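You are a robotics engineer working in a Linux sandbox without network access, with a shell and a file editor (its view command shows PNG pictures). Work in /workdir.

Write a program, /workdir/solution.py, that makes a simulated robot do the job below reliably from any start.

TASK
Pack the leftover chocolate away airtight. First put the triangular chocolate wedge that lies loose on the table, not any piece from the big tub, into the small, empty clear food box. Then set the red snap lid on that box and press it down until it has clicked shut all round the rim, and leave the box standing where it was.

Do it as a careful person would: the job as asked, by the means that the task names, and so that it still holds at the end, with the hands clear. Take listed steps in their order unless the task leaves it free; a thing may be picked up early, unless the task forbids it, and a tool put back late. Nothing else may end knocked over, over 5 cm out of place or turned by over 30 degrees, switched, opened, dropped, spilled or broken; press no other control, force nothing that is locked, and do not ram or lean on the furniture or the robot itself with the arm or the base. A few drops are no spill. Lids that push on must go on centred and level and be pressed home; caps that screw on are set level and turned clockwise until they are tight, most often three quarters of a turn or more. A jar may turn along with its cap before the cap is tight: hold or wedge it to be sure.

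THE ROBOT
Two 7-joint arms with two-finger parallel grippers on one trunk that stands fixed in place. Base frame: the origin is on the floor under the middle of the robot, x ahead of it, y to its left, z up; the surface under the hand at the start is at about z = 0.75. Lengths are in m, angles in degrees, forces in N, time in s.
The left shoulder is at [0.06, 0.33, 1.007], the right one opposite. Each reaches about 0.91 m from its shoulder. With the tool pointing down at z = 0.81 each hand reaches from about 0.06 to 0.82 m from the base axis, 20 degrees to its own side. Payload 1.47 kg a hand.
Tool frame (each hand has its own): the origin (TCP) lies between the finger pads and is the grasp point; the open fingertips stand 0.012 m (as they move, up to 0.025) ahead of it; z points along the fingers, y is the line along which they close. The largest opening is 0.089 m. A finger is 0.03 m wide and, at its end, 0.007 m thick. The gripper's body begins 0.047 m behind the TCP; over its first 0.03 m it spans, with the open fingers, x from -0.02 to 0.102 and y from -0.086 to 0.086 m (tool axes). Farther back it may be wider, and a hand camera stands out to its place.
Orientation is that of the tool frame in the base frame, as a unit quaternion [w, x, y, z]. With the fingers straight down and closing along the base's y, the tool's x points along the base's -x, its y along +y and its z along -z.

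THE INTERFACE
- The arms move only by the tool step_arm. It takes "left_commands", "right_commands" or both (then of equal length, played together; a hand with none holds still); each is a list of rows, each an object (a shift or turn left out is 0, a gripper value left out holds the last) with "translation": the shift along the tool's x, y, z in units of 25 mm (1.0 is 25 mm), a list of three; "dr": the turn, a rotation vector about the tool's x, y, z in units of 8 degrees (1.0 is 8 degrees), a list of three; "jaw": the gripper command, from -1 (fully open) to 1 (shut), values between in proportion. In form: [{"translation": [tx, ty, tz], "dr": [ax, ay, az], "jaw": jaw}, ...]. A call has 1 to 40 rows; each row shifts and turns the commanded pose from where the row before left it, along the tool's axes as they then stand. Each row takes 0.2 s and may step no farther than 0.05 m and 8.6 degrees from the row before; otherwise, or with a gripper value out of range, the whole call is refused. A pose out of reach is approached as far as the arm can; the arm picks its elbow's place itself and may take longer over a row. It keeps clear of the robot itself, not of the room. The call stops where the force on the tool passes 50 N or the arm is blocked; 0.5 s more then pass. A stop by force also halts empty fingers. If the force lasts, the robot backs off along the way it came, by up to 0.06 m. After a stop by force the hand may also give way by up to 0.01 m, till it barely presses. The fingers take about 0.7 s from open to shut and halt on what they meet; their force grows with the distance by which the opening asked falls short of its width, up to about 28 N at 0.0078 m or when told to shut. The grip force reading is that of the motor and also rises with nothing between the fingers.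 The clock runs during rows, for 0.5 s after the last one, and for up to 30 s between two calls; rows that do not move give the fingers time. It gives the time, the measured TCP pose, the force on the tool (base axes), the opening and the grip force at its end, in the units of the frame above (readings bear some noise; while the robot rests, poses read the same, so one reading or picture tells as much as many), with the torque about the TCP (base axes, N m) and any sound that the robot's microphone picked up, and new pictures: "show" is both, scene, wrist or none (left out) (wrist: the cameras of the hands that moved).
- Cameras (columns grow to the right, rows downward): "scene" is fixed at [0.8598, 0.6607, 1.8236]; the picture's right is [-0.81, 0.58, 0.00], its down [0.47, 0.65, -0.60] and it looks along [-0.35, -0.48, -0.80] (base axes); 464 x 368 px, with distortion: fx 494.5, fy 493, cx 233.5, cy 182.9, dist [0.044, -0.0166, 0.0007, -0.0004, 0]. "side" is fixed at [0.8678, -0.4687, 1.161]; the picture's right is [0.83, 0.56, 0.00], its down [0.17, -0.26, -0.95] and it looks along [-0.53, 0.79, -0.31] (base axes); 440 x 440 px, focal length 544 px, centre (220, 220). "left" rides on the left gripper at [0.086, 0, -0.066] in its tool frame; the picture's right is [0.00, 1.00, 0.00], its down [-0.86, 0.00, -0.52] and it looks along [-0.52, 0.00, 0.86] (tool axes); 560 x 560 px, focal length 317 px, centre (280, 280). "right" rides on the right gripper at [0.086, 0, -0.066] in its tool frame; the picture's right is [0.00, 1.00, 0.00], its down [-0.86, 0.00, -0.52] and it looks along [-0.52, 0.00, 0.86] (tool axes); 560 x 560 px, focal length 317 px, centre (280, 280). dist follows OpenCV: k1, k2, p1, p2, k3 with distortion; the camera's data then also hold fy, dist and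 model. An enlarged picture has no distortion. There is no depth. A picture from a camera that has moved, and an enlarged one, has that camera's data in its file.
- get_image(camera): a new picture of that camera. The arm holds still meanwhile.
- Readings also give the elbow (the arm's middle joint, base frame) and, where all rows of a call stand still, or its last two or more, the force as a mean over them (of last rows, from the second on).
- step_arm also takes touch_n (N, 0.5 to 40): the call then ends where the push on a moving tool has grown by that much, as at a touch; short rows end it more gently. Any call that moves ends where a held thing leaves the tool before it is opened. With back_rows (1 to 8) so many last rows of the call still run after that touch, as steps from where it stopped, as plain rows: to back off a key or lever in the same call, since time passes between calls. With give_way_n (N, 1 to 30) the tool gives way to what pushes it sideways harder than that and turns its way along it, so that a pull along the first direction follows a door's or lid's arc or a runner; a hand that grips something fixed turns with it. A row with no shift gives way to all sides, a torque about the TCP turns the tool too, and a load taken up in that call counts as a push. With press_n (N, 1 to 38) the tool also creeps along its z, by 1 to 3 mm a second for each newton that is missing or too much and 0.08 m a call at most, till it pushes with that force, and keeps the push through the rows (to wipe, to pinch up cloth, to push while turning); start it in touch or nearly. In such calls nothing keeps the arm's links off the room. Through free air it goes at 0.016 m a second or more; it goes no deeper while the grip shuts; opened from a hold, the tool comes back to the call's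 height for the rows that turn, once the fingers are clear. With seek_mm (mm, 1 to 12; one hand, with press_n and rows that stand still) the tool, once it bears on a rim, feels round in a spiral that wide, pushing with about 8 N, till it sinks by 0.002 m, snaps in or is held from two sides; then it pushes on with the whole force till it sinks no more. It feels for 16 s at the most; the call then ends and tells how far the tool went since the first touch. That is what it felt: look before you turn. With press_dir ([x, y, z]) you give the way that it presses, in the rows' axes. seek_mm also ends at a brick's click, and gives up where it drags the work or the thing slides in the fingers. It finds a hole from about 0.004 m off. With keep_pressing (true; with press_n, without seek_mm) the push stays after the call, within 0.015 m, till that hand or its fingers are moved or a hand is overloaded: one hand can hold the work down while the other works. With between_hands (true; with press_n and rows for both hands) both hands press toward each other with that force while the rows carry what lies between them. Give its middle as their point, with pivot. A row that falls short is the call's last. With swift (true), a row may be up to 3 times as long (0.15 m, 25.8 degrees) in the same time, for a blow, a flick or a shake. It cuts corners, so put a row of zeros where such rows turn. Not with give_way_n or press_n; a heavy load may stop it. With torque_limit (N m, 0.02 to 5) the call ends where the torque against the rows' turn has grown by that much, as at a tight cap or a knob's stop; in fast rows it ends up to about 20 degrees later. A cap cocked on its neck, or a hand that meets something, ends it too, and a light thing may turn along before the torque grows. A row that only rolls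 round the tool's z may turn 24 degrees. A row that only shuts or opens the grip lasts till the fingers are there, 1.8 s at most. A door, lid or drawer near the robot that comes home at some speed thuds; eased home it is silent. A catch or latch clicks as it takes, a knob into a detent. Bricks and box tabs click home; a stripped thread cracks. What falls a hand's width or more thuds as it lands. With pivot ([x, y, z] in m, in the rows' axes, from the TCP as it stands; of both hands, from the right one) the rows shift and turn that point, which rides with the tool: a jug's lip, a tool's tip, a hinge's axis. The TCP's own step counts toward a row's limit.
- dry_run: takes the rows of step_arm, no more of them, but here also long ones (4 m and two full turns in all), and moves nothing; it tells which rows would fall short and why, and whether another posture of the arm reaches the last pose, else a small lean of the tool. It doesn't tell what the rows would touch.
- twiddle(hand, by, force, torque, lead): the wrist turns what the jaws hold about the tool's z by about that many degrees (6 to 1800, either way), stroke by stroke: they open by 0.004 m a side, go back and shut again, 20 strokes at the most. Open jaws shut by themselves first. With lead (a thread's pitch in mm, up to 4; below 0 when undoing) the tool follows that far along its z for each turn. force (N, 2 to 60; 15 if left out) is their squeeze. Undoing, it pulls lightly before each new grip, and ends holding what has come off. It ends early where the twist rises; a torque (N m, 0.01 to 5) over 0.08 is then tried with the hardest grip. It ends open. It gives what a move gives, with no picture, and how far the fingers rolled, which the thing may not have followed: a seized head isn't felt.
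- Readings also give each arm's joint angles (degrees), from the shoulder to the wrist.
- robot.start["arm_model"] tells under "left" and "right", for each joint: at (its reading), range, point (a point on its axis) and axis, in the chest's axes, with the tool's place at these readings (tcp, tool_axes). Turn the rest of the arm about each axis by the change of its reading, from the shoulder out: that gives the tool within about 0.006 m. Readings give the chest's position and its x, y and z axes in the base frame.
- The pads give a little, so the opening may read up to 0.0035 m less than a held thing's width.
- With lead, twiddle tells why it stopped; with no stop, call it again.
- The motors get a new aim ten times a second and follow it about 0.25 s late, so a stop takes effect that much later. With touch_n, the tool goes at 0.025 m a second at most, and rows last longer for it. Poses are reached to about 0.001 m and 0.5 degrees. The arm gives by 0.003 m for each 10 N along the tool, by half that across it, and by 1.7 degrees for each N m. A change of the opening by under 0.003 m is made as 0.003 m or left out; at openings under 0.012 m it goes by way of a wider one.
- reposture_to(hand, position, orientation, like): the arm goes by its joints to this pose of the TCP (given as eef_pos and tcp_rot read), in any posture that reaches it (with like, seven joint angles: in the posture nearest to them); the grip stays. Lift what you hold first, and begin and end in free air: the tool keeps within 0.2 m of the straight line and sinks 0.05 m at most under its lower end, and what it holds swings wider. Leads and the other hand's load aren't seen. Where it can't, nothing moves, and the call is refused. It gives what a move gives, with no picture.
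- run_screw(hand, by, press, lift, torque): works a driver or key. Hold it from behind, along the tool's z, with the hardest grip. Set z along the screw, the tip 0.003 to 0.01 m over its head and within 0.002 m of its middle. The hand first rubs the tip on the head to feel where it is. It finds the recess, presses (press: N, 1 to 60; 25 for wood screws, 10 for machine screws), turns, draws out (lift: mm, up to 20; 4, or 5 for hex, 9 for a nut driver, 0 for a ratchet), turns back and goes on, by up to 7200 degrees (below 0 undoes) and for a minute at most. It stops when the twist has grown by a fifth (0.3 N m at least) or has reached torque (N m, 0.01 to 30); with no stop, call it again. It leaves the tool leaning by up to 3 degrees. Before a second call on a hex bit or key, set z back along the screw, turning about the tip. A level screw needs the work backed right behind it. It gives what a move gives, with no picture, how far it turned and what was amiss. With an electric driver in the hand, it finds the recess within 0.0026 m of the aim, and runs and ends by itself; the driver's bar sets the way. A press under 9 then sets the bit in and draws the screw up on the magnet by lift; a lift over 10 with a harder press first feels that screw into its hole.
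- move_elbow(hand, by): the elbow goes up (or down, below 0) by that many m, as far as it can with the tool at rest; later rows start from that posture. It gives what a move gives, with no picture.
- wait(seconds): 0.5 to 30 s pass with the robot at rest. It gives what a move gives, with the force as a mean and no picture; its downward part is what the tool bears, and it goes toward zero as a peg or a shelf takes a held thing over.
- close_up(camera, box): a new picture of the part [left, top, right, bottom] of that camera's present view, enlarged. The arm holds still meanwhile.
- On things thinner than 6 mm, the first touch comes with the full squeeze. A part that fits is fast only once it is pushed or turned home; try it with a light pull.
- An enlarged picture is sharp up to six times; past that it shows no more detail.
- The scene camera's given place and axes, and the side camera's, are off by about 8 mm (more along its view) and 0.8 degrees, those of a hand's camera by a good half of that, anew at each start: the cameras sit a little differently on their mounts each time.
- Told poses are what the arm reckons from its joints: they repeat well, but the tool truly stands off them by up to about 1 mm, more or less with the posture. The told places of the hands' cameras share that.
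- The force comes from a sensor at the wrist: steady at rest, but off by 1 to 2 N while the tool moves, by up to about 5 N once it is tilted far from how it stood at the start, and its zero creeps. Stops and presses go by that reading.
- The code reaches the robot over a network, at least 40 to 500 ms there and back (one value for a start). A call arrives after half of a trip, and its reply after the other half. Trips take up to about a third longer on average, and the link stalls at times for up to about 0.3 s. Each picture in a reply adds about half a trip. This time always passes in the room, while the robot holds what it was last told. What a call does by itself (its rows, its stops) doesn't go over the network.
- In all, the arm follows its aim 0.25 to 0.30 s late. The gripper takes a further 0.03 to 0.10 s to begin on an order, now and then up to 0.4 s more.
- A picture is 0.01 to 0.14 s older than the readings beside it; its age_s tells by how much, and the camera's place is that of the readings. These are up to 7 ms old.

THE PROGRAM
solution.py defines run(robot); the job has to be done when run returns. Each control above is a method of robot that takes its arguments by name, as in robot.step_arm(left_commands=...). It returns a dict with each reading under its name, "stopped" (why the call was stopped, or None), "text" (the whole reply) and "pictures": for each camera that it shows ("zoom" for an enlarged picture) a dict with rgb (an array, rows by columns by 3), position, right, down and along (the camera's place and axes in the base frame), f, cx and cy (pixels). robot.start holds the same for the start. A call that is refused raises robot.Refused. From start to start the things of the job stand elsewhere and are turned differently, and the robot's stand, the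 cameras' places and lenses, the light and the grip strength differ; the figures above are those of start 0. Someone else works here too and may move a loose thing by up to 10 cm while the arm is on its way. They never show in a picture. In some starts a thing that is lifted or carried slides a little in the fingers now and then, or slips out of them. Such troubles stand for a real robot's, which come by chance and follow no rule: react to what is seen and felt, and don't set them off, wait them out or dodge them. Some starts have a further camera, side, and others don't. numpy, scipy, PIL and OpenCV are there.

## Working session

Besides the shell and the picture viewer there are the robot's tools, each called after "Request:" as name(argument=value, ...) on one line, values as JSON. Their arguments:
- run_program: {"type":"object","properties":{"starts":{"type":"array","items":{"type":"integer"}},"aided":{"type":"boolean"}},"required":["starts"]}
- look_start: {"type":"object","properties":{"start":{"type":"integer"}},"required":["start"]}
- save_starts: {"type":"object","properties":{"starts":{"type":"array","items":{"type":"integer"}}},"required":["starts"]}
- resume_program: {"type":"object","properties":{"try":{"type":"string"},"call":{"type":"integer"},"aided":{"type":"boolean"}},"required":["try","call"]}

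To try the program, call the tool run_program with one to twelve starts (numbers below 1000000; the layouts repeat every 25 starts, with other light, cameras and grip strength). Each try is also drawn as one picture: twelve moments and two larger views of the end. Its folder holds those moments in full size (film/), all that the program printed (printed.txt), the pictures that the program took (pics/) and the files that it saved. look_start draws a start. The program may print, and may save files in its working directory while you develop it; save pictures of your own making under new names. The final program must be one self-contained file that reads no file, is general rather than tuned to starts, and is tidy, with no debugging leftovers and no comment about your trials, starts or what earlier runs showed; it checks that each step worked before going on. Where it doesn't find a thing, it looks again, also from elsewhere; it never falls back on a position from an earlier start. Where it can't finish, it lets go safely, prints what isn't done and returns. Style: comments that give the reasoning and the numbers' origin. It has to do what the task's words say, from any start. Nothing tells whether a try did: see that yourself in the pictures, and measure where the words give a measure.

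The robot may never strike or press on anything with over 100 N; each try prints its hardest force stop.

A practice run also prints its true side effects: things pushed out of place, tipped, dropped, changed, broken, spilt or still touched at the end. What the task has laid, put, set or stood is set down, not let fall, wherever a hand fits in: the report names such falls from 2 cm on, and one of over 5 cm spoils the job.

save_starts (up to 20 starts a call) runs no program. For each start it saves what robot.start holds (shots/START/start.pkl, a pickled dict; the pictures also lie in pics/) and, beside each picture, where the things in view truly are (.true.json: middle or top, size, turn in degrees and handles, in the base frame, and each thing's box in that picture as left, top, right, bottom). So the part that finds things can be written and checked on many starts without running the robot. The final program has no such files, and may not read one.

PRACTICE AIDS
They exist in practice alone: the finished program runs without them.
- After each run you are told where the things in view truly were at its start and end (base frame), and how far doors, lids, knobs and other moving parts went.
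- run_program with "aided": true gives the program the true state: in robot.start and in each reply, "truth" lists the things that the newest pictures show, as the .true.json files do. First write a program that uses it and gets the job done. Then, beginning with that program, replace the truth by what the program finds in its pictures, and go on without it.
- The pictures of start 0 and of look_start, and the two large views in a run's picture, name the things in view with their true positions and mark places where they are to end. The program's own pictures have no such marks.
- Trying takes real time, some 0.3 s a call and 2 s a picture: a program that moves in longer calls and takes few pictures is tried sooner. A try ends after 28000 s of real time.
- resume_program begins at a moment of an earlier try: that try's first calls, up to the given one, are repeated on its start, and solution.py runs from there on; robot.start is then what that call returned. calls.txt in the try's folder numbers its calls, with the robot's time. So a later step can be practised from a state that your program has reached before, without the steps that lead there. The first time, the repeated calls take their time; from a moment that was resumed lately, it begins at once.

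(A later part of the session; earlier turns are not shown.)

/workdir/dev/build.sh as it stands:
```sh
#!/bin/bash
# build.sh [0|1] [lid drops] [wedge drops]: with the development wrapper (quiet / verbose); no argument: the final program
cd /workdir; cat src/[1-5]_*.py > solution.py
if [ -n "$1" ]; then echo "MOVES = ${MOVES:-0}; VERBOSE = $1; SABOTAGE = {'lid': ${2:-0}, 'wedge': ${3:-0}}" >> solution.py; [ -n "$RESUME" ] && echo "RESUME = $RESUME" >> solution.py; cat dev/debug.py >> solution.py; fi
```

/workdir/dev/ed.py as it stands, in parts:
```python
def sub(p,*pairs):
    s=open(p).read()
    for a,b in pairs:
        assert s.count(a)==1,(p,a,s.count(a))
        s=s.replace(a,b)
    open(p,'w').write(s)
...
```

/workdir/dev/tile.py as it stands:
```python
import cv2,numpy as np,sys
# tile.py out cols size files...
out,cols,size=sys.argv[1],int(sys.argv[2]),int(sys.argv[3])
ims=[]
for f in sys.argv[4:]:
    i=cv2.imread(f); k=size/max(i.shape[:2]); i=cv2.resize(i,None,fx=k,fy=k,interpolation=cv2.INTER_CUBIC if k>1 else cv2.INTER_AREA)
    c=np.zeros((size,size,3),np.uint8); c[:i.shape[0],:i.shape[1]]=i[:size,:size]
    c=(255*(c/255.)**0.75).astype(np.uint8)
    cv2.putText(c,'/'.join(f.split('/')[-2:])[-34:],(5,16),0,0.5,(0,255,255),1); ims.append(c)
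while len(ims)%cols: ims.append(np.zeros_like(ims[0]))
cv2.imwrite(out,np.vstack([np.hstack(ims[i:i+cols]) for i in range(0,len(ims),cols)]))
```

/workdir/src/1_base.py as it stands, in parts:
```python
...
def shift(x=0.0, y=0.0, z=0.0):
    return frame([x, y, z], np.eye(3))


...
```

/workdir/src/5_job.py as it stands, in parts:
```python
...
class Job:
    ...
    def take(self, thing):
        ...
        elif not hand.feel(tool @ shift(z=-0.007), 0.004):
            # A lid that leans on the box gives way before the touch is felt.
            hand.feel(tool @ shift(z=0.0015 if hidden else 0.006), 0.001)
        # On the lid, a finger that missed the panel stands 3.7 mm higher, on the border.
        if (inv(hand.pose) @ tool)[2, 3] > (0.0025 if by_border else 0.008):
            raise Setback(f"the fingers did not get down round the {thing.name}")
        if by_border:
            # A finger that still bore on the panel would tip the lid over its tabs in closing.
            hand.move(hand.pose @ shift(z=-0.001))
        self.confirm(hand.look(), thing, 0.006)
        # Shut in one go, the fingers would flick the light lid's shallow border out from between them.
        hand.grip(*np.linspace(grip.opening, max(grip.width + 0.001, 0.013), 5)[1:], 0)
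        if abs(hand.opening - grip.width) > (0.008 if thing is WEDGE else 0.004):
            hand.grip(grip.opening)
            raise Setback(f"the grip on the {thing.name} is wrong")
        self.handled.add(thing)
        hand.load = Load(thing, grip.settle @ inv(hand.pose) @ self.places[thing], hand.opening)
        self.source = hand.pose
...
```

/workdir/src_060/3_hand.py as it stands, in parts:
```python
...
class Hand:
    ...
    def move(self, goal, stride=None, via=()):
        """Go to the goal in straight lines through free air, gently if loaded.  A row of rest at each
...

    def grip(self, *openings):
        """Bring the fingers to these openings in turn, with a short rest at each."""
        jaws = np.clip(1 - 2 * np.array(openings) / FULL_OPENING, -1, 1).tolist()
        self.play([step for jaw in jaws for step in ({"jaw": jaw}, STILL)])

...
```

```bash
cd /workdir && ls runs/065_start1013/pics/*.png | tr '\n' ' ' | sed 's/runs\/065_start1013\/pics\///g'; echo; sed -n 55,125p runs/065_start1013/calls.txt | awk '{printf "%s:%s:%s ",$1,$2,substr($4,1,1)}'; echo; grep -v "^     mv" runs/059_start142/log.txt | grep -n -B9 -A1 "grip on the lid is wrong" | cut -c1-160
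```

```text
000_left.png 000_right.png 000_scene.png 000_side.png 006_left.png 010_right.png 014_left.png 017_zoom.png 020_zoom.png 022_left.png 028_left.png 031_left.png 035_left.png 047_left.png 049_left.png 055_left.png 061_left.png 068_left.png 070_left.png 075_left.png 081_left.png 085_left.png 089_left.png 091_left.png 095_left.png 102_left.png 108_left.png 110_left.png 113_left.png 119_left.png 125_left.png 127_left.png 130_left.png 136_left.png 139_left.png 147_left.png 154_left.png 157_left.png 167_left.png 176_left.png 184_left.png 
55:117.4:s 56:119.9:s 57:120.0:g 58:122.8:s 59:125.8:s 60:127.0:s 61:128.1:s 62:128.3:g 63:131.3:s 64:138.6:s 65:138.7:g 66:140.0:s 67:141.1:s 68:143.2:s 69:143.3:g 70:145.2:s 71:145.3:g 72:147.3:s 73:149.2:s 74:149.3:g 75:152.1:s 76:154.9:s 77:156.3:s 78:157.4:s 79:158.4:s 80:158.6:g 81:161.8:s 82:163.3:s 83:164.8:s 84:166.7:s 85:166.8:g 86:168.4:s 87:168.5:g 88:170.2:s 89:172.3:s 90:172.4:g 91:175.2:s 92:178.0:s 93:179.1:s 94:180.2:s 95:180.3:g 96:183.3:s 97:184.8:s 98:186.3:s 99:188.4:s 100:188.6:g 101:190.2:s 102:190.3:g 103:191.9:s 104:194.0:s 105:194.2:g 106:196.9:s 107:199.7:s 108:200.8:s 109:201.9:s 110:202.0:g 111:205.0:s 112:207.1:s 113:207.2:g 114:208.5:s 115:211.4:s 116:213.1:s 117:214.4:s 118:216.7:s 119:218.2:s 120:218.3:g 121:219.5:s 122:220.8:s 123:222.5:s 124:224.0:s 125:226.1:s 
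50-   FELL rel [ 0.003 -0.003] z 0.82 yaw 0 tilt 10 box [0.624, 0.203] -168.0
51-take t=161.8 left lid
52- plan left cost 0.0 tool tilt 0 at [ 0.    -0.042  0.049] relay False
53- v21 locate lid seen 0.85 sup 0.99 col 1.00 at [0.6228 0.2034 0.8033] yaw 12.6 tilt 10.3 err [-0.1 -0.   1.3] 0.6 truetilt 10
54- plan left cost 0.0 tool tilt 0 at [ 0.    -0.042  0.049] relay False
55- v22 confirm lid seen 0.88 sup 0.99 col 1.00 at [0.6215 0.2034 0.8031] yaw 12.6 tilt 10.6 err [-1.5 -0.   1.1] 0.6 truetilt 10 
56-  feel False t=173.8 z 0.8631 short 0.5 F [0.0, -0.4, 0.3] w 0.0281
57-  feel False t=177.9 z 0.8552 short 1.0 F [0.2, 0.2, 2.1] w 0.0281
58- v23 confirm lid seen 0.71 sup 0.95 col 1.00 at [0.6205 0.2023 0.8027] yaw 12.7 tilt 10.4 err [-1.4 -0.2  0.7] 0.7 truetilt 10 
59:  SETBACK t=184.1 v23 the grip on the lid is wrong
60- v24 locate lid seen 0.91 sup 1.00 col 1.00 at [0.6219 0.2026 0.8014] yaw 12.2 tilt 7.8 err [0.5 0.4 1.5] 0.2 truetilt 7
61-take t=187.9 left lid
62- plan left cost 0.0 tool tilt 0 at [ 0.    -0.042  0.049] relay False
63- v25 locate lid seen 0.91 sup 1.00 col 1.00 at [0.6221 0.2028 0.8012] yaw 12.2 tilt 7.8 err [0.7 0.7 1.4] 0.2 truetilt 7
64- plan left cost 0.0 tool tilt 0 at [ 0.    -0.042  0.049] relay False
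65- v26 confirm lid seen 0.88 sup 0.99 col 1.00 at [0.6207 0.2027 0.8008] yaw 12.1 tilt 8.2 err [-0.9  0.2  1. ] 0.1 truetilt 7 
66-  feel False t=198.7 z 0.8568 short 0.9 F [0.1, 0.0, 0.3] w 0.0281
67-  feel False t=203.3 z 0.8488 short 1.3 F [0.0, -0.2, 2.4] w 0.0281
68- v27 confirm lid seen 0.69 sup 0.94 col 1.00 at [0.6203 0.2025 0.8017] yaw 11.8 tilt 8.1 err [-1.1 -0.4  0.9] 0.8 truetilt 8 
69:  SETBACK t=209.7 v27 the grip on the lid is wrong
70- v28 locate lid seen 0.90 sup 1.00 col 1.00 at [0.6238 0.2054 0.8016] yaw 11.0 tilt 7.9 err [0.3 0.2 0.7] -0.0 truetilt 7
```

View /workdir/runs/065_start1013/film.png

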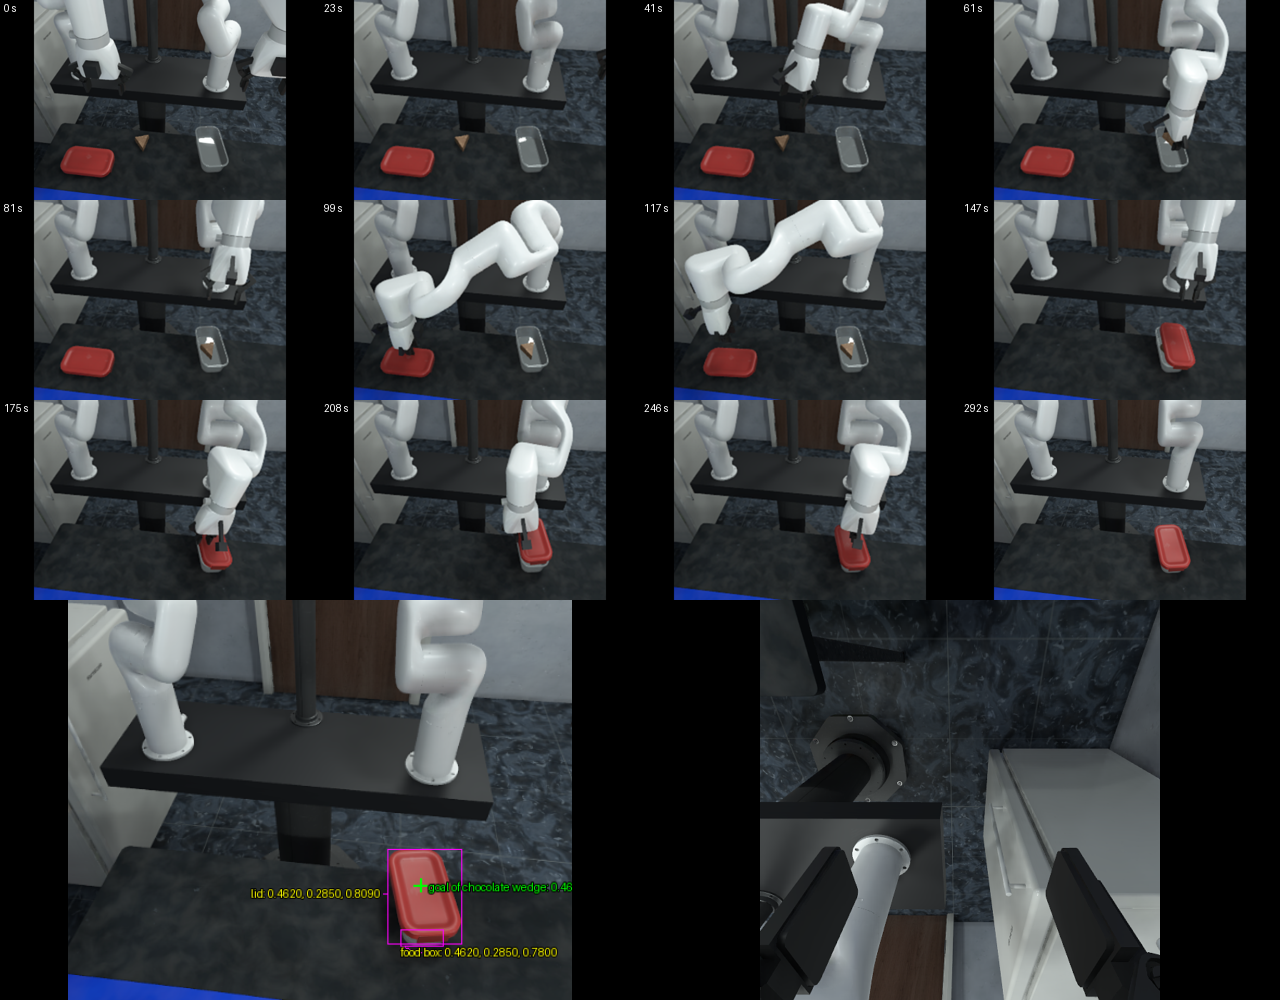

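```bash
cd /workdir && awk '/take t=161.8/,/let_go t=2/' runs/059_start142/log.txt | grep -v "locate\|plan" | cut -c1-150 | head -64; echo; for r in 060_start130 063_start223; do grep -A22 "FELL.*tilt 1[01] " runs/$r/log.txt | grep -v "locate\|plan" | tail -13 | cut -c1-150; echo; done
```

```text
take t=161.8 left lid
     mv 7 d [-12.  -24.7 -49.5] off [0.5 0.5 0.3] [-0.02  0.17  0.13]  at [0.5668 0.2173 1.0158] w 0.0 Fz 0.6 t 165.3
     mv 2 d [0.  0.  0.2] off [0.5 0.5 0.5] [0.   0.17 0.02]  at [0.5668 0.2173 1.016 ] w 0.0281 Fz 0.5 t 168.2
     mv 7 d [  50.2  -47.1 -116.2] off [ 0.6  0.  -0. ] [-0.04  0.01 -0.25]  at [0.617  0.1702 0.8998] w 0.0281 Fz 0.2 t 170.5
 v22 confirm lid seen 0.88 sup 0.99 col 1.00 at [0.6215 0.2034 0.8031] yaw 12.6 tilt 10.6 err [-1.5 -0.   1.1] 0.6 truetilt 10 
     mv 10 d [  3.2  -2.4 -36.7] off [-0.   0.4  0.5] [-0.08  0.3   0.04]  at [0.6202 0.1678 0.8631] w 0.0281 Fz 0.3 t 173.8
  feel False t=173.8 z 0.8631 short 0.5 F [0.0, -0.4, 0.3] w 0.0281
     mv 10 d [ 1.9 -0.6 -7.8] off [-0.2  1.   1.6] [-0.17  0.23  0.11] STOP at [0.6221 0.1672 0.8553] w 0.0281 Fz 0.6 t 176.7
     mv 2 d [-0.4 -0.6 -0.1] off [-0.5 -0.   1. ] [-0.1  -0.07  0.07]  at [0.6217 0.1666 0.8552] w 0.0281 Fz 2.1 t 177.9
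  feel False t=177.9 z 0.8552 short 1.0 F [0.2, 0.2, 2.1] w 0.0281
     mv 2 d [-0.1  0.1  0. ] off [-0.4 -0.   0. ] [-0.1  -0.07  0.07]  at [0.6216 0.1667 0.8552] w 0.0281 Fz 1.1 t 179.1
 v23 confirm lid seen 0.71 sup 0.95 col 1.00 at [0.6205 0.2023 0.8027] yaw 12.7 tilt 10.4 err [-1.4 -0.2  0.7] 0.7 truetilt 10 
     mv 10 d [-0.1  0.  -0.1] off [-0.5 -0.  -0.1] [0.   0.05 0.07]  at [0.6215 0.1667 0.8551] w 0.0 Fz 0.2 t 182.6
     mv 2 d [0. 0. 0.] off [-0.5 -0.  -0.1] [0.   0.05 0.07]  at [0.6215 0.1667 0.8551] w 0.0281 Fz 0.2 t 184.1
  SETBACK t=184.1 v23 the grip on the lid is wrong
     mv 4 d [ 0.5 -0.1 25.2] off [-0.  -0.1  0.2] [-0.1  -0.07  0.07]  at [0.622  0.1666 0.8803] w 0.0281 Fz 0.3 t 185.7
     mv 7 d [-58.4  49.4 134.5] off [-0.8 -0.3  0. ] [ 0.   -0.18  0.14]  at [0.5636 0.216  1.0148] w 0.0281 Fz 0.3 t 187.9
take t=187.9 left lid
     mv 2 d [ 2.6 -2.  -1.2] off [-0.8 -0.5 -0.2] [ 0.08 -0.3  -0.11]  at [0.5662 0.214  1.0136] w 0.0281 Fz 0.1 t 190.6
     mv 2 d [0.  0.1 0. ] off [-0.8 -0.4 -0.2] [ 0.08 -0.3  -0.11]  at [0.5662 0.2141 1.0136] w 0.0281 Fz 0.2 t 193.1
     mv 7 d [  52.1  -53.  -119.5] off [-0.2 -0.5 -0.7] [-0.05 -0.01 -0.24]  at [0.6183 0.1611 0.8941] w 0.0281 Fz 0.4 t 195.4
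 v26 confirm lid seen 0.88 sup 0.99 col 1.00 at [0.6207 0.2027 0.8008] yaw 12.1 tilt 8.2 err [-0.9  0.2  1. ] 0.1 truetilt 7 
     mv 10 d [  3.7  -0.8 -37.3] off [ 0.1 -0.5  0.1] [ 0.21 -0.08 -0.03]  at [0.622  0.1603 0.8568] w 0.0281 Fz 0.3 t 198.7
  feel False t=198.7 z 0.8568 short 0.9 F [0.1, 0.0, 0.3] w 0.0281
     mv 10 d [ 0.6  0.3 -7.9] off [-0.2 -0.4  1.5] [ 0.11  0.16 -0.3 ] STOP at [0.6226 0.1606 0.8489] w 0.0281 Fz 1.3 t 202.0
     mv 2 d [ 0.2 -0.2 -0.1] off [-0.1 -0.1  1.3] [-0.04 -0.57  0.2 ]  at [0.6228 0.1604 0.8488] w 0.0281 Fz 2.4 t 203.3
  feel False t=203.3 z 0.8488 short 1.3 F [0.0, -0.2, 2.4] w 0.0281
     mv 2 d [ 0.   0.  -0.1] off [ 0.  -0.1  0.2] [-0.05 -0.46  0.2 ]  at [0.6228 0.1604 0.8487] w 0.0281 Fz 2.8 t 204.5
 v27 confirm lid seen 0.69 sup 0.94 col 1.00 at [0.6203 0.2025 0.8017] yaw 11.8 tilt 8.1 err [-1.1 -0.4  0.9] 0.8 truetilt 8 
     mv 10 d [ 0.1 -0.4  0.4] off [ 0.1 -0.5  0.6] [-0.07 -0.34  0.31]  at [0.6229 0.16   0.8491] w 0.0 Fz 2.9 t 208.1
     mv 2 d [ 0.1  0.3 -0.2] off [ 0.2 -0.2  0.4] [-0.08 -0.23  0.31]  at [0.623  0.1603 0.8489] w 0.0278 Fz 1.6 t 209.7
  SETBACK t=209.7 v27 the grip on the lid is wrong
     mv 4 d [ 0.  -0.1 31. ] off [ 0.1 -0.2  0.3] [-0.07 -0.34  0.31]  at [0.623  0.1602 0.8799] w 0.0281 Fz 0.4 t 211.3
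     mv 7 d [-58.1  53.2 133.3] off [-0.8 -0.2 -1. ] [-0.08 -0.21  0.2 ]  at [0.5649 0.2134 1.0132] w 0.0281 Fz 0.2 t 213.6
take t=213.6 left lid
     mv 2 d [3.  3.4 1.4] off [-0.9 -0.1 -0.4] [-0.09 -0.08  0.21]  at [0.5679 0.2168 1.0146] w 0.0281 Fz 0.3 t 216.2
     mv 2 d [-0.1 -0.1  0. ] off [-1.  -0.2 -0.4] [-0.09 -0.08  0.21]  at [0.5678 0.2167 1.0146] w 0.0281 Fz 0.3 t 219.0
     mv 7 d [  51.6  -52.9 -120.2] off [-0.5 -0.1 -0.6] [-0.18 -0.36 -0.03]  at [0.6194 0.1638 0.8944] w 0.0281 Fz 0.3 t 221.2
 v30 confirm lid seen 0.88 sup 0.99 col 1.00 at [0.6225 0.2055 0.8011] yaw 10.9 tilt 8.2 err [-1.1  0.1  0.2] -0.1 truetilt 7 
     mv 10 d [  4.1  -0.3 -37.7] off [ 0.6  0.2 -0.1] [-0.08 -0.33  0.23]  at [0.6235 0.1635 0.8567] w 0.0281 Fz 0.4 t 224.5
  feel False t=224.5 z 0.8567 short 0.5 F [0.4, -0.3, 0.4] w 0.0281
     mv 9 d [ 0.5  0.  -7.8] off [0.8 0.5 1. ] [-0.08 -0.43  0.37]  at [0.624  0.1635 0.8489] w 0.0281 Fz 1.9 t 227.1
  feel False t=227.1 z 0.8489 short 1.1 F [0.5, -0.4, 1.9] w 0.0281
     mv 2 d [-0.2  0.   0.1] off [0.7 0.5 0.2] [ 0.02 -0.3   0.49]  at [0.6238 0.1635 0.849 ] w 0.0281 Fz 1.2 t 228.3
 v31 confirm lid seen 0.72 sup 0.96 col 1.00 at [0.6222 0.2055 0.8003] yaw 10.9 tilt 7.9 err [-1.3 -0.  -0.6] -0.1 truetilt 7 
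     mv 10 d [-0.2  0.   0.2] off [0.5 0.5 0.4] [ 0.05 -0.3   0.03]  at [0.6236 0.1635 0.8492] w 0.0118 Fz 0.5 t 231.8
   TRUTH t=231.8 lid [0.621, 0.206, 0.819] 11.0 -> [0.622, 0.22, 0.847] 12.0 tilt 10
     mv 7 d [ 7.  10.5 21. ] off [ 0.3  0.4 -0.2] [-0.25 -0.57  0.2 ]  at [0.6306 0.174  0.8702] w 0.0118 Fz 0.1 t 234.1
 v32 look_past lid seen 0.55 sup 0.93 col 1.00 at [0.6199 0.224  0.8285] yaw 12.6 tilt 10.2 err [-1.4  0.9 -0.5] 0.6 truetilt 10 
 v32 follow box seen 0.22 sup 0.97 col 1.00 at [0.6227 0.2066 0.75  ] yaw 10.9 tilt 0.0 err [-1.3 -0.4  0.5] -0.1 truetilt 0
     mv 2 d [  1.8 -16.5   5.2] off [1.  0.4 0.3] [-0.21 -0.49  0.1 ]  at [0.6324 0.1575 0.8754] w 0.0118 Fz -0.1 t 235.9
     mv 11 d [ -1.1  -0.2 -21.3] off [0.8 0.  0.4] [-0.17 -0.4  -0.12]  at [0.6313 0.1573 0.8541] w 0.0118 Fz 0.0 t 239.0
  feel False t=239.0 z 0.8541 short 0.1 F [0.3, -0.3, 0.0] w 0.0118
     mv 6 d [ 0.3  0.4 -5.9] off [0.7 0.1 0.5] [-0.14 -0.24  0.25]  at [0.6316 0.1577 0.8482] w 0.0118 Fz -0.1 t 241.0
  feel False t=241.0 z 0.8482 short 0.2 F [0.2, -0.2, -0.1] w 0.0118
     mv 3 d [-0.4  2.7  0.1] off [ 0.8 -0.2  0.8] [-0.1  -0.15  0.02]  at [0.6312 0.1604 0.8483] w 0.0118 Fz -0.1 t 242.4
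  feel False t=242.4 z 0.8483 short 0.3 F [0.1, -0.6, -0.1] w 0.0118
     mv 8 d [-1.4  5.3 -1.4] off [0.3 0.2 0.6] [-0.05 -0.52  0.22]  at [0.6298 0.1657 0.8469] w 0.0118 Fz 0.0 t 244.8
  feel False t=244.8 z 0.8469 short -0.2 F [0.4, -0.6, 0.0] w 0.0118
     mv 4 d [ 0.9 -1.1 -3.7] off [ 0.8 -0.2  0.7] [-0.37 -0.58  0.41]  at [0.6307 0.1646 0.8432] w 0.0118 Fz 0.6 t 246.5
  feel False t=246.5 z 0.8432 short 0.1 F [0.3, 0.0, 0.6] w 0.0118
 v33 look_past lid seen 0.56 sup 0.92 col 1.00 at [0.6233 0.2063 0.793 ] yaw 10.8 tilt 0.4 err [-1.8  0.3 -0.7] 0.8 truetilt 1 
let_go t=246.5 left

  feel False t=162.3 z 0.8594 short -0.0 F [0.0, 0.2, 0.0] w 0.0281
     mv 9 d [ 0.4  1.  -7.7] off [ 0.6  0.3 -0.4] [ 0.28 -0.03 -0.25]  at [0.5025 0.1794 0.8517] w 0.0281 Fz 0.5 t 164.9
  feel False t=164.9 z 0.8517 short 0.6 F [0.0, -0.3, 0.5] w 0.0281
     mv 2 d [ 0.3 -0.1  1.2] off [ 0.9  0.3 -0.2] [ 0.28 -0.03 -0.25]  at [0.5028 0.1793 0.8529] w 0.0281 Fz 0.3 t 166.1
 v21 confirm lid seen 0.74 sup 0.99 col 1.00 at [0.5174 0.1511 0.7968] yaw 28.6 tilt 10.4 err [-0.1  0.2 -1.2] 0.6 truetilt 10 
     mv 10 d [-0.1  0.  -0.1] off [ 0.8  0.3 -0.3] [ 0.28 -0.03 -0.25]  at [0.5027 0.1793 0.8528] w 0.0119 Fz 0.3 t 169.6
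   TRUTH t=169.6 lid [0.52, 0.147, 0.815] 28.0 -> [0.525, 0.139, 0.849] 29.0 tilt 11
     mv 8 d [-0.3  0.8 17.8] off [ 1.   0.4 -0.5] [ 0.1   0.11 -0.19]  at [0.5024 0.1801 0.8706] w 0.0119 Fz -0.2 t 172.0
 v22 look_past lid seen 0.53 sup 0.98 col 1.00 at [0.5267 0.1352 0.8297] yaw 29.8 tilt 9.5 err [ 0.2 -1.2 -1.3] 0.8 truetilt 11 
 v22 follow box seen 0.28 sup 1.00 col 1.00 at [0.5154 0.1535 0.75  ] yaw 29.6 tilt 0.0 err [-0.6 -0.5  0.5] 0.6 truetilt 0
     mv 3 d [-11.3  18.3   3.5] off [ 0.7  1.  -0. ] [ 0.11  0.23 -0.19]  at [0.4911 0.1984 0.8741] w 0.0119 Fz 0.0 t 174.0
     mv 11 d [  0.4  -0.8 -21.5] off [ 0.6  0.9 -0.2] [ 0.12  0.35 -0.09]  at [0.4915 0.1976 0.8526] w 0.0119 Fz 0.1 t 177.0
  feel False t=177.0 z 0.8526 short -0.1 F [-0.4, -0.5, 0.1] w 0.0119

     mv 21 d [-3.   0.1  1.9] off [-3.4  1.2  0.3] [-0.19  0.14  0.31]  at [0.5314 0.0526 0.9608] w 0.0889 Fz 0.3 t 171.7
 v24 calibrate lid seen 1.00 sup 1.00 col 1.00 at [0.5316 0.0414 0.7989] yaw 169.2 tilt 11.2 err [-1.   0.6 -1.1] 0.2 truetilt 11 mount [2.9 0.6 5.1] 
     mv 14 d [-38.2 -40.3  50.2] off [-1.8  0.5  0.5] [-0.08  0.34  0.25]  at [0.4932 0.0123 1.011 ] w 0.0889 Fz 0.1 t 175.5
     mv 2 d [-0.1  0.2  0.1] off [-1.9  0.7  0.6] [0.01 0.35 0.42]  at [0.4931 0.0125 1.0111] w 0.0276 Fz 0.2 t 177.9
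     mv 12 d [  37.5    5.1 -112.4] off [-2.9  0.7 -0. ] [ 0.19 -0.05  0.12]  at [0.5306 0.0176 0.8987] w 0.0276 Fz 0.1 t 181.0
 v26 confirm lid seen 0.88 sup 0.97 col 0.97 at [0.5313 0.0405 0.7994] yaw 169.0 tilt 10.5 err [-1.4 -0.5 -0.6] -0.0 truetilt 11 
     mv 10 d [ -2.7  -8.5 -36.4] off [-2.7  0.7  0.8] [-0.12  0.18  0.2 ]  at [0.5279 0.0091 0.8623] w 0.0276 Fz 0.0 t 183.9
  feel False t=183.9 z 0.8623 short 0.9 F [-0.2, 0.3, 0.0] w 0.0276
     mv 10 d [-0.9 -1.7 -9.1] off [-2.9  0.2  1. ] [-0.12  0.15  0.18]  at [0.527  0.0074 0.8532] w 0.0276 Fz 0.0 t 186.6
  feel False t=186.6 z 0.8532 short 0.1 F [-0.3, 0.2, 0.0] w 0.0276
     mv 2 d [0.1 0.2 1.5] off [-2.8  0.3  1.5] [-0.13  0.03  0.19]  at [0.5271 0.0076 0.8547] w 0.0276 Fz -0.2 t 187.7
 v27 confirm lid seen 0.70 sup 0.99 col 0.87 at [0.5317 0.0405 0.799 ] yaw 169.0 tilt 8.3 err [-0.2 -1.1 -0.9] -0.0 truetilt 9 
     mv 10 d [ 0.  -0.1 -0.1] off [-2.8  0.2  1.4] [-0.13  0.03  0.19]  at [0.5271 0.0075 0.8546] w 0.0119 Fz -0.2 t 190.9
```

```bash
cd /workdir && cat > dev/tgrip.py <<'EOF'
import re,glob,sys,numpy as np
R=[]
for f in sorted(glob.glob('runs/0*/log.txt')):
    if int(f[5:8])<int(sys.argv[1]): continue
    L=open(f).read().split('\n')
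    def mv(l):
        m=re.match(r'\s+mv (\d+) d \[(.*?)\] off \[(.*?)\] .* w (\S+) Fz (\S+)',l)
        return m and (int(m[1]),float(m[2].split()[2]),float(m[3].split()[2]),float(m[4]),float(m[5]))
    for i,l in enumerate(L):
        if 'confirm lid' in l and mv(L[i-1]) and mv(L[i-1])[0]<=2 and i+1<len(L) and mv(L[i+1]) and mv(L[i+1])[0]==10 and mv(L[i+1])[3]<0.02 and 0.02<mv(L[i-1])[3]<0.04:
            j=i-1; rise=0
            while mv(L[j]): rise+=mv(L[j])[1]; j-=1
            k=j-1
            while 'feel' not in L[k]: k-=1
            base=mv(L[k-1])[4]; tilt=float(re.search(r'truetilt (\S+)',l)[1]); z=float(re.search(r'at \[(.*?)\]',l)[1].split()[2])
            R.append((f[5:-8],'T' if 'True' in L[j] else 'F',round(rise,1),round(mv(L[i-1])[4]-base,1),mv(L[i+1])[3],tilt,z))
tab=[r for r in R if r[6]<0.755]; a=np.array([r[2:5] for r in tab])
print(len(tab),'table: rise',np.percentile(a[:,0],[0,10,50,90,100]),'dF',np.percentile(a[:,1],[0,10,50,90,100]),'bad',[r for r in tab if r[4]<0.008])
for r in R:
    if r[6]>=0.755: print(r)
EOF
python dev/tgrip.py 40
```

```text
40 table: rise [0.5  0.79 1.   1.2  1.3 ] dF [-0.6  -0.41  0.    0.2   0.4 ] bad []
('059_start125', 'F', 1.1, 0.1, 0.0119, 10.0, 0.8017)
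('059_start132', 'F', 0.1, 1.0, 0.0122, 14.0, 0.8003)
('059_start137', 'F', 0.0, 0.0, 0.0122, 40.0, 0.7721)
('059_start137', 'F', 1.4, 0.4, 0.0122, 13.0, 0.7953)
('059_start137', 'F', 1.1, -0.1, 0.0137, 48.0, 0.7794)
('059_start142', 'F', 0.0, 0.8, 0.0, 10.0, 0.8027)
('059_start142', 'F', -0.1, 2.5, 0.0, 8.0, 0.8017)
('059_start142', 'F', 0.1, 0.8, 0.0118, 7.0, 0.8003)
('060_start130', 'F', 1.2, 0.3, 0.0119, 10.0, 0.7968)
('063_start223', 'F', 1.5, -0.2, 0.0119, 9.0, 0.799)
```

Request:
save_starts(starts=[1013,142])

```text
shots/1013: start.pkl, pics/000_scene.true.json, pics/000_right.true.json, pics/000_left.true.json, pics/000_side.true.json
shots/142: start.pkl, pics/000_scene.true.json, pics/000_right.true.json, pics/000_left.true.json, pics/000_side.true.json
```

```bash
cd /workdir && python - <<'EOF'
exec(open('dev/ed.py').read())
sub('src/5_job.py',
('''            hand.move(hand.pose @ shift(z=-0.001))
''','''            hand.ease_off()
'''))
sub('src/3_hand.py',
('''    def grip(self, *openings):
''','''    def ease_off(self):
        """Draw back till just out of touch; the first millimetres may only take the spring out of the arm."""
        touch = self.pose
        for _ in range(3):
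            self.move(self.pose @ shift(z=-0.001))
            if (inv(self.pose) @ touch)[2, 3] > 0.0005:
                break

    def grip(self, *openings):
'''))
EOF
grep -n "16[01]\.[0-9] s\|15[6-9]\.[0-9] s" runs/059_start142/calls.txt; grep -B12 "take t=161.8" runs/059_start142/log.txt | cut -c1-140; RESUME="(1013,(0.55,-0.129))" dev/build.sh 0 0 0
```

```text
68:68 158.3 s step_arm
69:69 158.6 s get_image
70:70 161.8 s step_arm
  feel True t=142.6 z 0.7990 short 5.6 F [0.2, -0.4, 0.9] w 0.0281
     mv 2 d [0.  0.1 1.1] off [0.  0.1 0.1] [ 0. -0. -0.]  at [0.587  0.004  0.8001] w 0.0281 Fz 0.3 t 143.9
 v18 confirm lid seen 0.72 sup 0.98 col 1.00 at [0.6176 0.0331 0.75  ] yaw 133.8 tilt 1.0 err [-0.7  1.1  0.3] 0.8 truetilt 0 
     mv 10 d [0.1 0.  0. ] off [0.1 0.1 0.1] [ 0. -0. -0.]  at [0.5871 0.004  0.8001] w 0.0118 Fz 0.3 t 147.4
  sabotage at row 25
  SETBACK t=154.7 v18 the lid slipped out of the fingers
     mv 2 d [ 0.  -0.1  9.4] off [ 0.  -0.1  0.5] [ 0.  0. -0.]  at [0.6305 0.1736 0.8805] w 0.0 Fz 0.1 t 155.9
     mv 8 d [-62.4  55.1  81.8] off [-0.3  0.5  0.6] [-0.13  0.17 -0.07]  at [0.5681 0.2287 0.9623] w 0.0 Fz 0.3 t 158.3
 v19 locate lid seen 0.84 sup 0.99 col 1.00 at [0.6224 0.2036 0.8034] yaw 12.6 tilt 10.9 err [-0.6  0.4  1.4] 0.6 truetilt 10
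     mv 7 d [ 10.7  13.3 103. ] off [0.2 0.5 0.3] [-0.23 -0.18 -0.03]  at [0.5788 0.242  1.0653] w 0.0 Fz 0.1 t 161.8
 v20 locate lid seen 0.94 sup 1.00 col 1.00 at [0.623  0.2032 0.8036] yaw 12.6 tilt 10.3 err [ 0.2 -0.3  1.6] 0.6 truetilt 10
   FELL rel [ 0.003 -0.003] z 0.82 yaw 0 tilt 10 box [0.624, 0.203] -168.0
take t=161.8 left lid
```

Request:
resume_program(try="065_start1013", call=69, aided=true)

```text
start 1013: the program ran to its end; ended at 274 s after 76 calls; force stops 0; side effects: none; picture: runs/067_start1013/film.png
truly, at the start (base frame, m): chocolate wedge middle [0.448, 0.031, 0.761], turned -97.0 degrees; food box middle [0.46, 0.285, 0.78], turned 11.0 degrees; lid middle [0.55, -0.129, 0.768], turned -90.0 degrees
truly, at the end (base frame, m): chocolate wedge middle [0.453, 0.275, 0.765], turned -95.0 degrees; food box middle [0.46, 0.285, 0.78], turned 11.0 degrees; lid middle [0.457, 0.301, 0.815], turned 10.0 degrees
truly, parts that move: gas knob turns from 0 (shut) to 170 (open) degrees: 0 at the start, 0 to 0 on the way, 0 at the end; cartridge lever slides from 0 (shut) to 34 (open) mm: 34 at the start, 34 to 34 on the way, 34 at the end; kitchen scale tare button slides from 0 (shut) to 2 (open) mm: -0 at the start, -0 to -0 on the way, -0 at the end
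  SETBACK t=223.8 v15 the fingers did not get down round the lid
  SETBACK t=238.9 v18 the fingers did not get down round the lid
  SETBACK t=254.0 v21 the fingers did not get down round the lid
  SETBACK t=269.3 v24 the fingers did not get down round the lid
Not done: the wedge is in the box, but the lid is not snapped shut on it.
end t=273.4 pictures 24 lid [0.457, 0.301, 0.815] 10.0
```

```bash
cd /workdir && cut -c1-175 runs/067_start1013/log.txt | grep -v "^     mv [0-9]* d .* Fz -\?0\.[0-4] " | head -70; python dev/tile.py view/a.png 2 560 runs/067_start1013/o13.jpg runs/067_start1013/o14.jpg
```

```text
 v1 locate lid NONE
     mv 13 d [179.9 360.7  55.2] off [-0.3  0.3  0.3] [-0.13  0.06 -0.01]  at [ 0.5302 -0.1397  1.1059] w 0.0887 Fz -1.5 t 153.3
 v2 locate lid NONE
     mv 8 d [ 37.5 213.8  -0.7] off [ 0.5  0.2 -0.7] [-0.    0.2   0.01]  at [0.5677 0.0741 1.1052] w 0.0887 Fz -1.4 t 156.2
 v3 locate lid NONE
 v4 locate lid seen 1.00 sup 0.95 col 0.98 at [0.4524 0.2996 0.7734] yaw 9.5 tilt 12.9 err [ -5.2   0.7 -23.8] -0.5 truetilt 12
take t=165.0 left lid
 v5 locate box NONE
     mv 8 d [104.  125.8  55.8] off [-0.  -0.3 -0.1] [-0.25 -0.1  -0.05]  at [ 0.4535 -0.3748  1.1054] w 0.0887 Fz -1.5 t 174.2
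 v6 locate box NONE
     mv 8 d [-103.3 -125.1  -55.6] off [ 0.2 -0.3  0. ] [ 0.21 -0.1  -0.05]  at [ 0.3502 -0.4999  1.0498] w 0.0887 Fz 0.5 t 176.9
 v7 locate box NONE
 v8 locate box NONE
 v9 locate box seen 1.00 sup 0.68 col 0.64 at [0.7786 0.5421 0.75  ] yaw 92.6 tilt 0.0 err [318.6 257.1   0.5] 81.6 truetilt 0
 plan left cost 0.0 tool tilt 0 at [ 0.    -0.042  0.049] relay False
 v10 locate lid seen 0.81 sup 1.00 col 1.00 at [0.4526 0.299  0.7953] yaw 9.2 tilt 12.1 err [-5.1 -0.2 -1.8] -0.8 truetilt 12
 v11 locate lid seen 0.89 sup 1.00 col 1.00 at [0.4516 0.3026 0.7964] yaw 9.2 tilt 11.2 err [-6.   3.1 -0.6] -0.8 truetilt 12
 v12 calibrate lid seen 0.89 sup 1.00 col 1.00 at [0.455  0.2989 0.7965] yaw 9.0 tilt 12.5 err [-2.7 -0.2 -0.7] -1.0 truetilt 12 mount [ 2.2 -4.2 -1.2] [-0.24 -0.42  0.04]
 v13 calibrate lid seen 0.86 sup 0.99 col 1.00 at [0.4566 0.2983 0.7935] yaw 8.6 tilt 12.4 err [-0.8 -0.8 -3.6] -1.4 truetilt 12 mount [-2.1 -7.5  0.8] [-0.45  0.1   0.71]
 v14 locate lid seen 0.92 sup 1.00 col 1.00 at [0.4578 0.2989 0.7929] yaw -171.4 tilt 11.0 err [ 0.5 -0.6 -4.1] -1.4 truetilt 12
 plan left cost 0.0 tool tilt 0 at [0.    0.042 0.049] relay False
 v15 confirm lid seen 0.90 sup 0.99 col 1.00 at [0.459  0.2984 0.7926] yaw -171.4 tilt 13.1 err [ 1.5 -0.5 -4.6] -1.4 truetilt 12 
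  feel False t=220.6 z 0.8558 short -0.4 F [0.8, 0.1, -0.2] w 0.0279
     mv 9 d [ 0.6 -1.2 -3.4] off [-0.7  2.   4.3] [-0.29  0.01  0.19] STOP at [0.4643 0.27   0.8524] w 0.0279 Fz 0.9 t 222.4
     mv 5 d [ 0.   0.  -0.1] off [0.4 1.4 4.4] [-0.14 -0.14  0.03] STOP at [0.4643 0.27   0.8523] w 0.0279 Fz 1.1 t 223.8
  feel True t=223.8 z 0.8523 short 4.4 F [0.3, 0.3, 1.1] w 0.0279
  SETBACK t=223.8 v15 the fingers did not get down round the lid
 v16 locate lid seen 0.98 sup 1.00 col 1.00 at [0.4574 0.2989 0.7938] yaw 8.5 tilt 12.7 err [ 0.4 -0.1 -3.3] -1.5 truetilt 12
take t=227.2 left lid
 plan left cost 0.0 tool tilt 0 at [ 0.    -0.042  0.049] relay False
 v17 locate lid seen 0.98 sup 1.00 col 1.00 at [0.4575 0.2991 0.7935] yaw 8.6 tilt 11.7 err [ 0.1 -0.2 -3.6] -1.4 truetilt 12
 plan left cost 0.0 tool tilt 0 at [ 0.    -0.042  0.049] relay False
 v18 confirm lid seen 0.90 sup 0.99 col 1.00 at [0.4587 0.2983 0.7925] yaw 8.6 tilt 13.1 err [ 1.2 -0.5 -4.7] -1.4 truetilt 12 
  feel False t=235.5 z 0.8552 short -0.9 F [0.5, 0.2, 0.0] w 0.0279
     mv 8 d [-0.3 -0.7 -2.9] off [-0.8 -0.   4. ] [ 0.2   0.22 -0.35] STOP at [0.4629 0.2692 0.8523] w 0.0279 Fz 1.0 t 237.6
     mv 5 d [0.2 0.1 0. ] off [-0.4  0.7  4.5] [ 0.01 -0.19 -0.08] STOP at [0.4631 0.2693 0.8523] w 0.0279 Fz 0.6 t 238.9
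  feel True t=238.9 z 0.8523 short 4.5 F [0.7, 0.3, 0.6] w 0.0279
  SETBACK t=238.9 v18 the fingers did not get down round the lid
 v19 locate lid seen 0.98 sup 1.00 col 1.00 at [0.4579 0.298  0.7938] yaw 8.6 tilt 12.3 err [ 0.5 -0.1 -3.3] -1.4 truetilt 12
take t=242.3 left lid
 plan left cost 0.5 tool tilt 0 at [ 0.03  -0.042  0.049] relay False
 v20 locate lid seen 0.98 sup 1.00 col 1.00 at [0.4577 0.2982 0.7935] yaw 8.6 tilt 11.6 err [ 0.4 -0.2 -3.6] -1.4 truetilt 12
 plan left cost 0.0 tool tilt 0 at [ 0.    -0.042  0.049] relay False
 v21 confirm lid seen 0.90 sup 0.99 col 1.00 at [0.459  0.2976 0.7926] yaw 8.6 tilt 12.9 err [ 1.5 -0.4 -4.6] -1.4 truetilt 12 
  feel False t=250.7 z 0.8560 short -0.1 F [0.4, 0.1, 0.0] w 0.0279
     mv 9 d [ 0.5 -1.1 -3.6] off [0.6 0.2 4. ] [ 0.48 -0.11  0.43] STOP at [0.4642 0.2681 0.8524] w 0.0279 Fz 0.6 t 252.7
     mv 5 d [-0.3  0.1  0. ] off [0.  0.6 4.6] [-0.17 -0.25  0.06] STOP at [0.4639 0.2682 0.8524] w 0.0279 Fz 0.7 t 254.0
  feel True t=254.0 z 0.8524 short 4.6 F [0.4, 0.3, 0.7] w 0.0279
  SETBACK t=254.0 v21 the fingers did not get down round the lid
 v22 locate lid seen 0.99 sup 1.00 col 1.00 at [0.4581 0.2978 0.7939] yaw 8.5 tilt 12.2 err [ 0.7  0.7 -3.2] -1.5 truetilt 12
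take t=257.4 left lid
 plan left cost 0.5 tool tilt 0 at [ 0.03  -0.042  0.049] relay False
 v23 locate lid seen 0.97 sup 1.00 col 1.00 at [0.4577 0.298  0.7935] yaw 8.5 tilt 11.6 err [ 0.2  0.7 -3.6] -1.5 truetilt 12
 plan left cost 0.0 tool tilt 0 at [ 0.    -0.042  0.049] relay False
 v24 confirm lid seen 0.91 sup 0.99 col 1.00 at [0.459  0.2973 0.7926] yaw 8.6 tilt 12.8 err [ 1.5  0.4 -4.5] -1.4 truetilt 12 
  feel False t=265.8 z 0.8561 short 0.1 F [0.7, 0.0, 0.2] w 0.0279
     mv 5 d [-0.8  0.2 -0.1] off [-0.2  1.1  4.5] [ 0.18 -0.32  0.05] STOP at [0.4637 0.2684 0.8522] w 0.0279 Fz 0.6 t 269.3
  feel True t=269.3 z 0.8522 short 4.5 F [0.9, -0.3, 0.6] w 0.0279
  SETBACK t=269.3 v24 the fingers did not get down round the lid
end t=273.4 pictures 24 lid [0.457, 0.301, 0.815] 10.0
```

View /workdir/view/a.png

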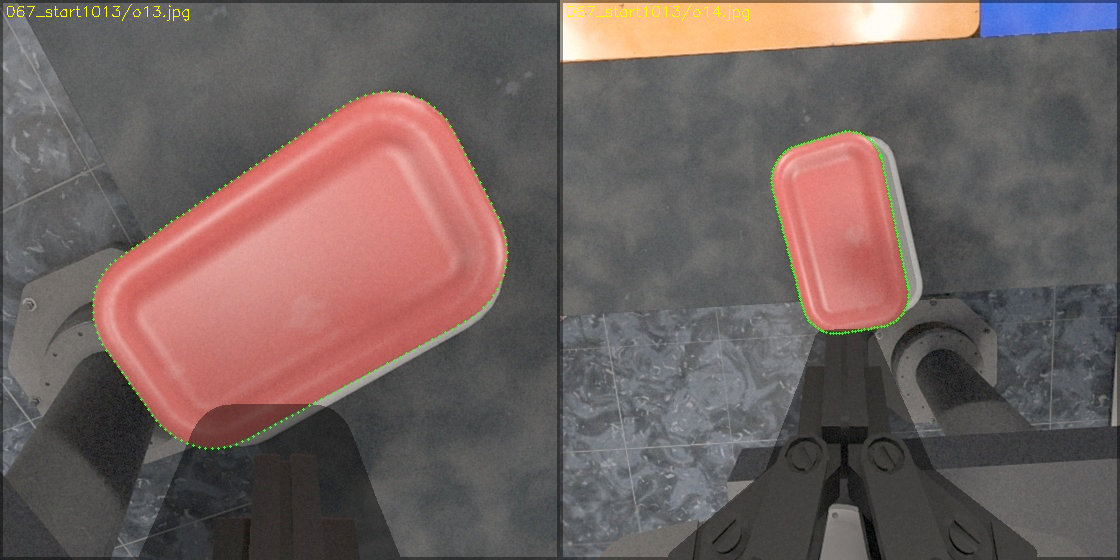

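```bash
cd /workdir && for f in runs/0[456]*/log.txt; do grep "calibrate lid" $f | tail -1 | sed "s|^|${f:5:13} |" | sed 's/ seen.*err/ err/' | cut -c1-130; done; echo; for f in runs/0[56]*/log.txt; do grep "calibrate box" $f | tail -1 | sed 's/.*err//; s/truetilt.*//' ; done | tr -d '[]' | awk '{a+=$1*$1;b+=$2*$2;n++}END{print n,sqrt(a/n),sqrt(b/n)}'
```

```text
042_start16/l  v6 calibrate lid err [1.4 0.9 0. ] 1.1 truetilt 180 mount [ 1.1 -7.5 -8.2] [-0.67 -0.35 -1.44]
045_start11/l  v5 calibrate lid err [-0.2 -0.9 -2.3] 0.7 truetilt 43 mount [-5.1 -1.9 -7.2] [-0.11  0.37 -0.31]
063_start223/  v24 calibrate lid err [-1.   0.6 -1.1] 0.2 truetilt 11 mount [2.9 0.6 5.1] [-0.21 -0.95 -0.73]
067_start1013  v13 calibrate lid err [-0.8 -0.8 -3.6] -1.4 truetilt 12 mount [-2.1 -7.5  0.8] [-0.45  0.1   0.71]

31 0.53128 0.495138
```

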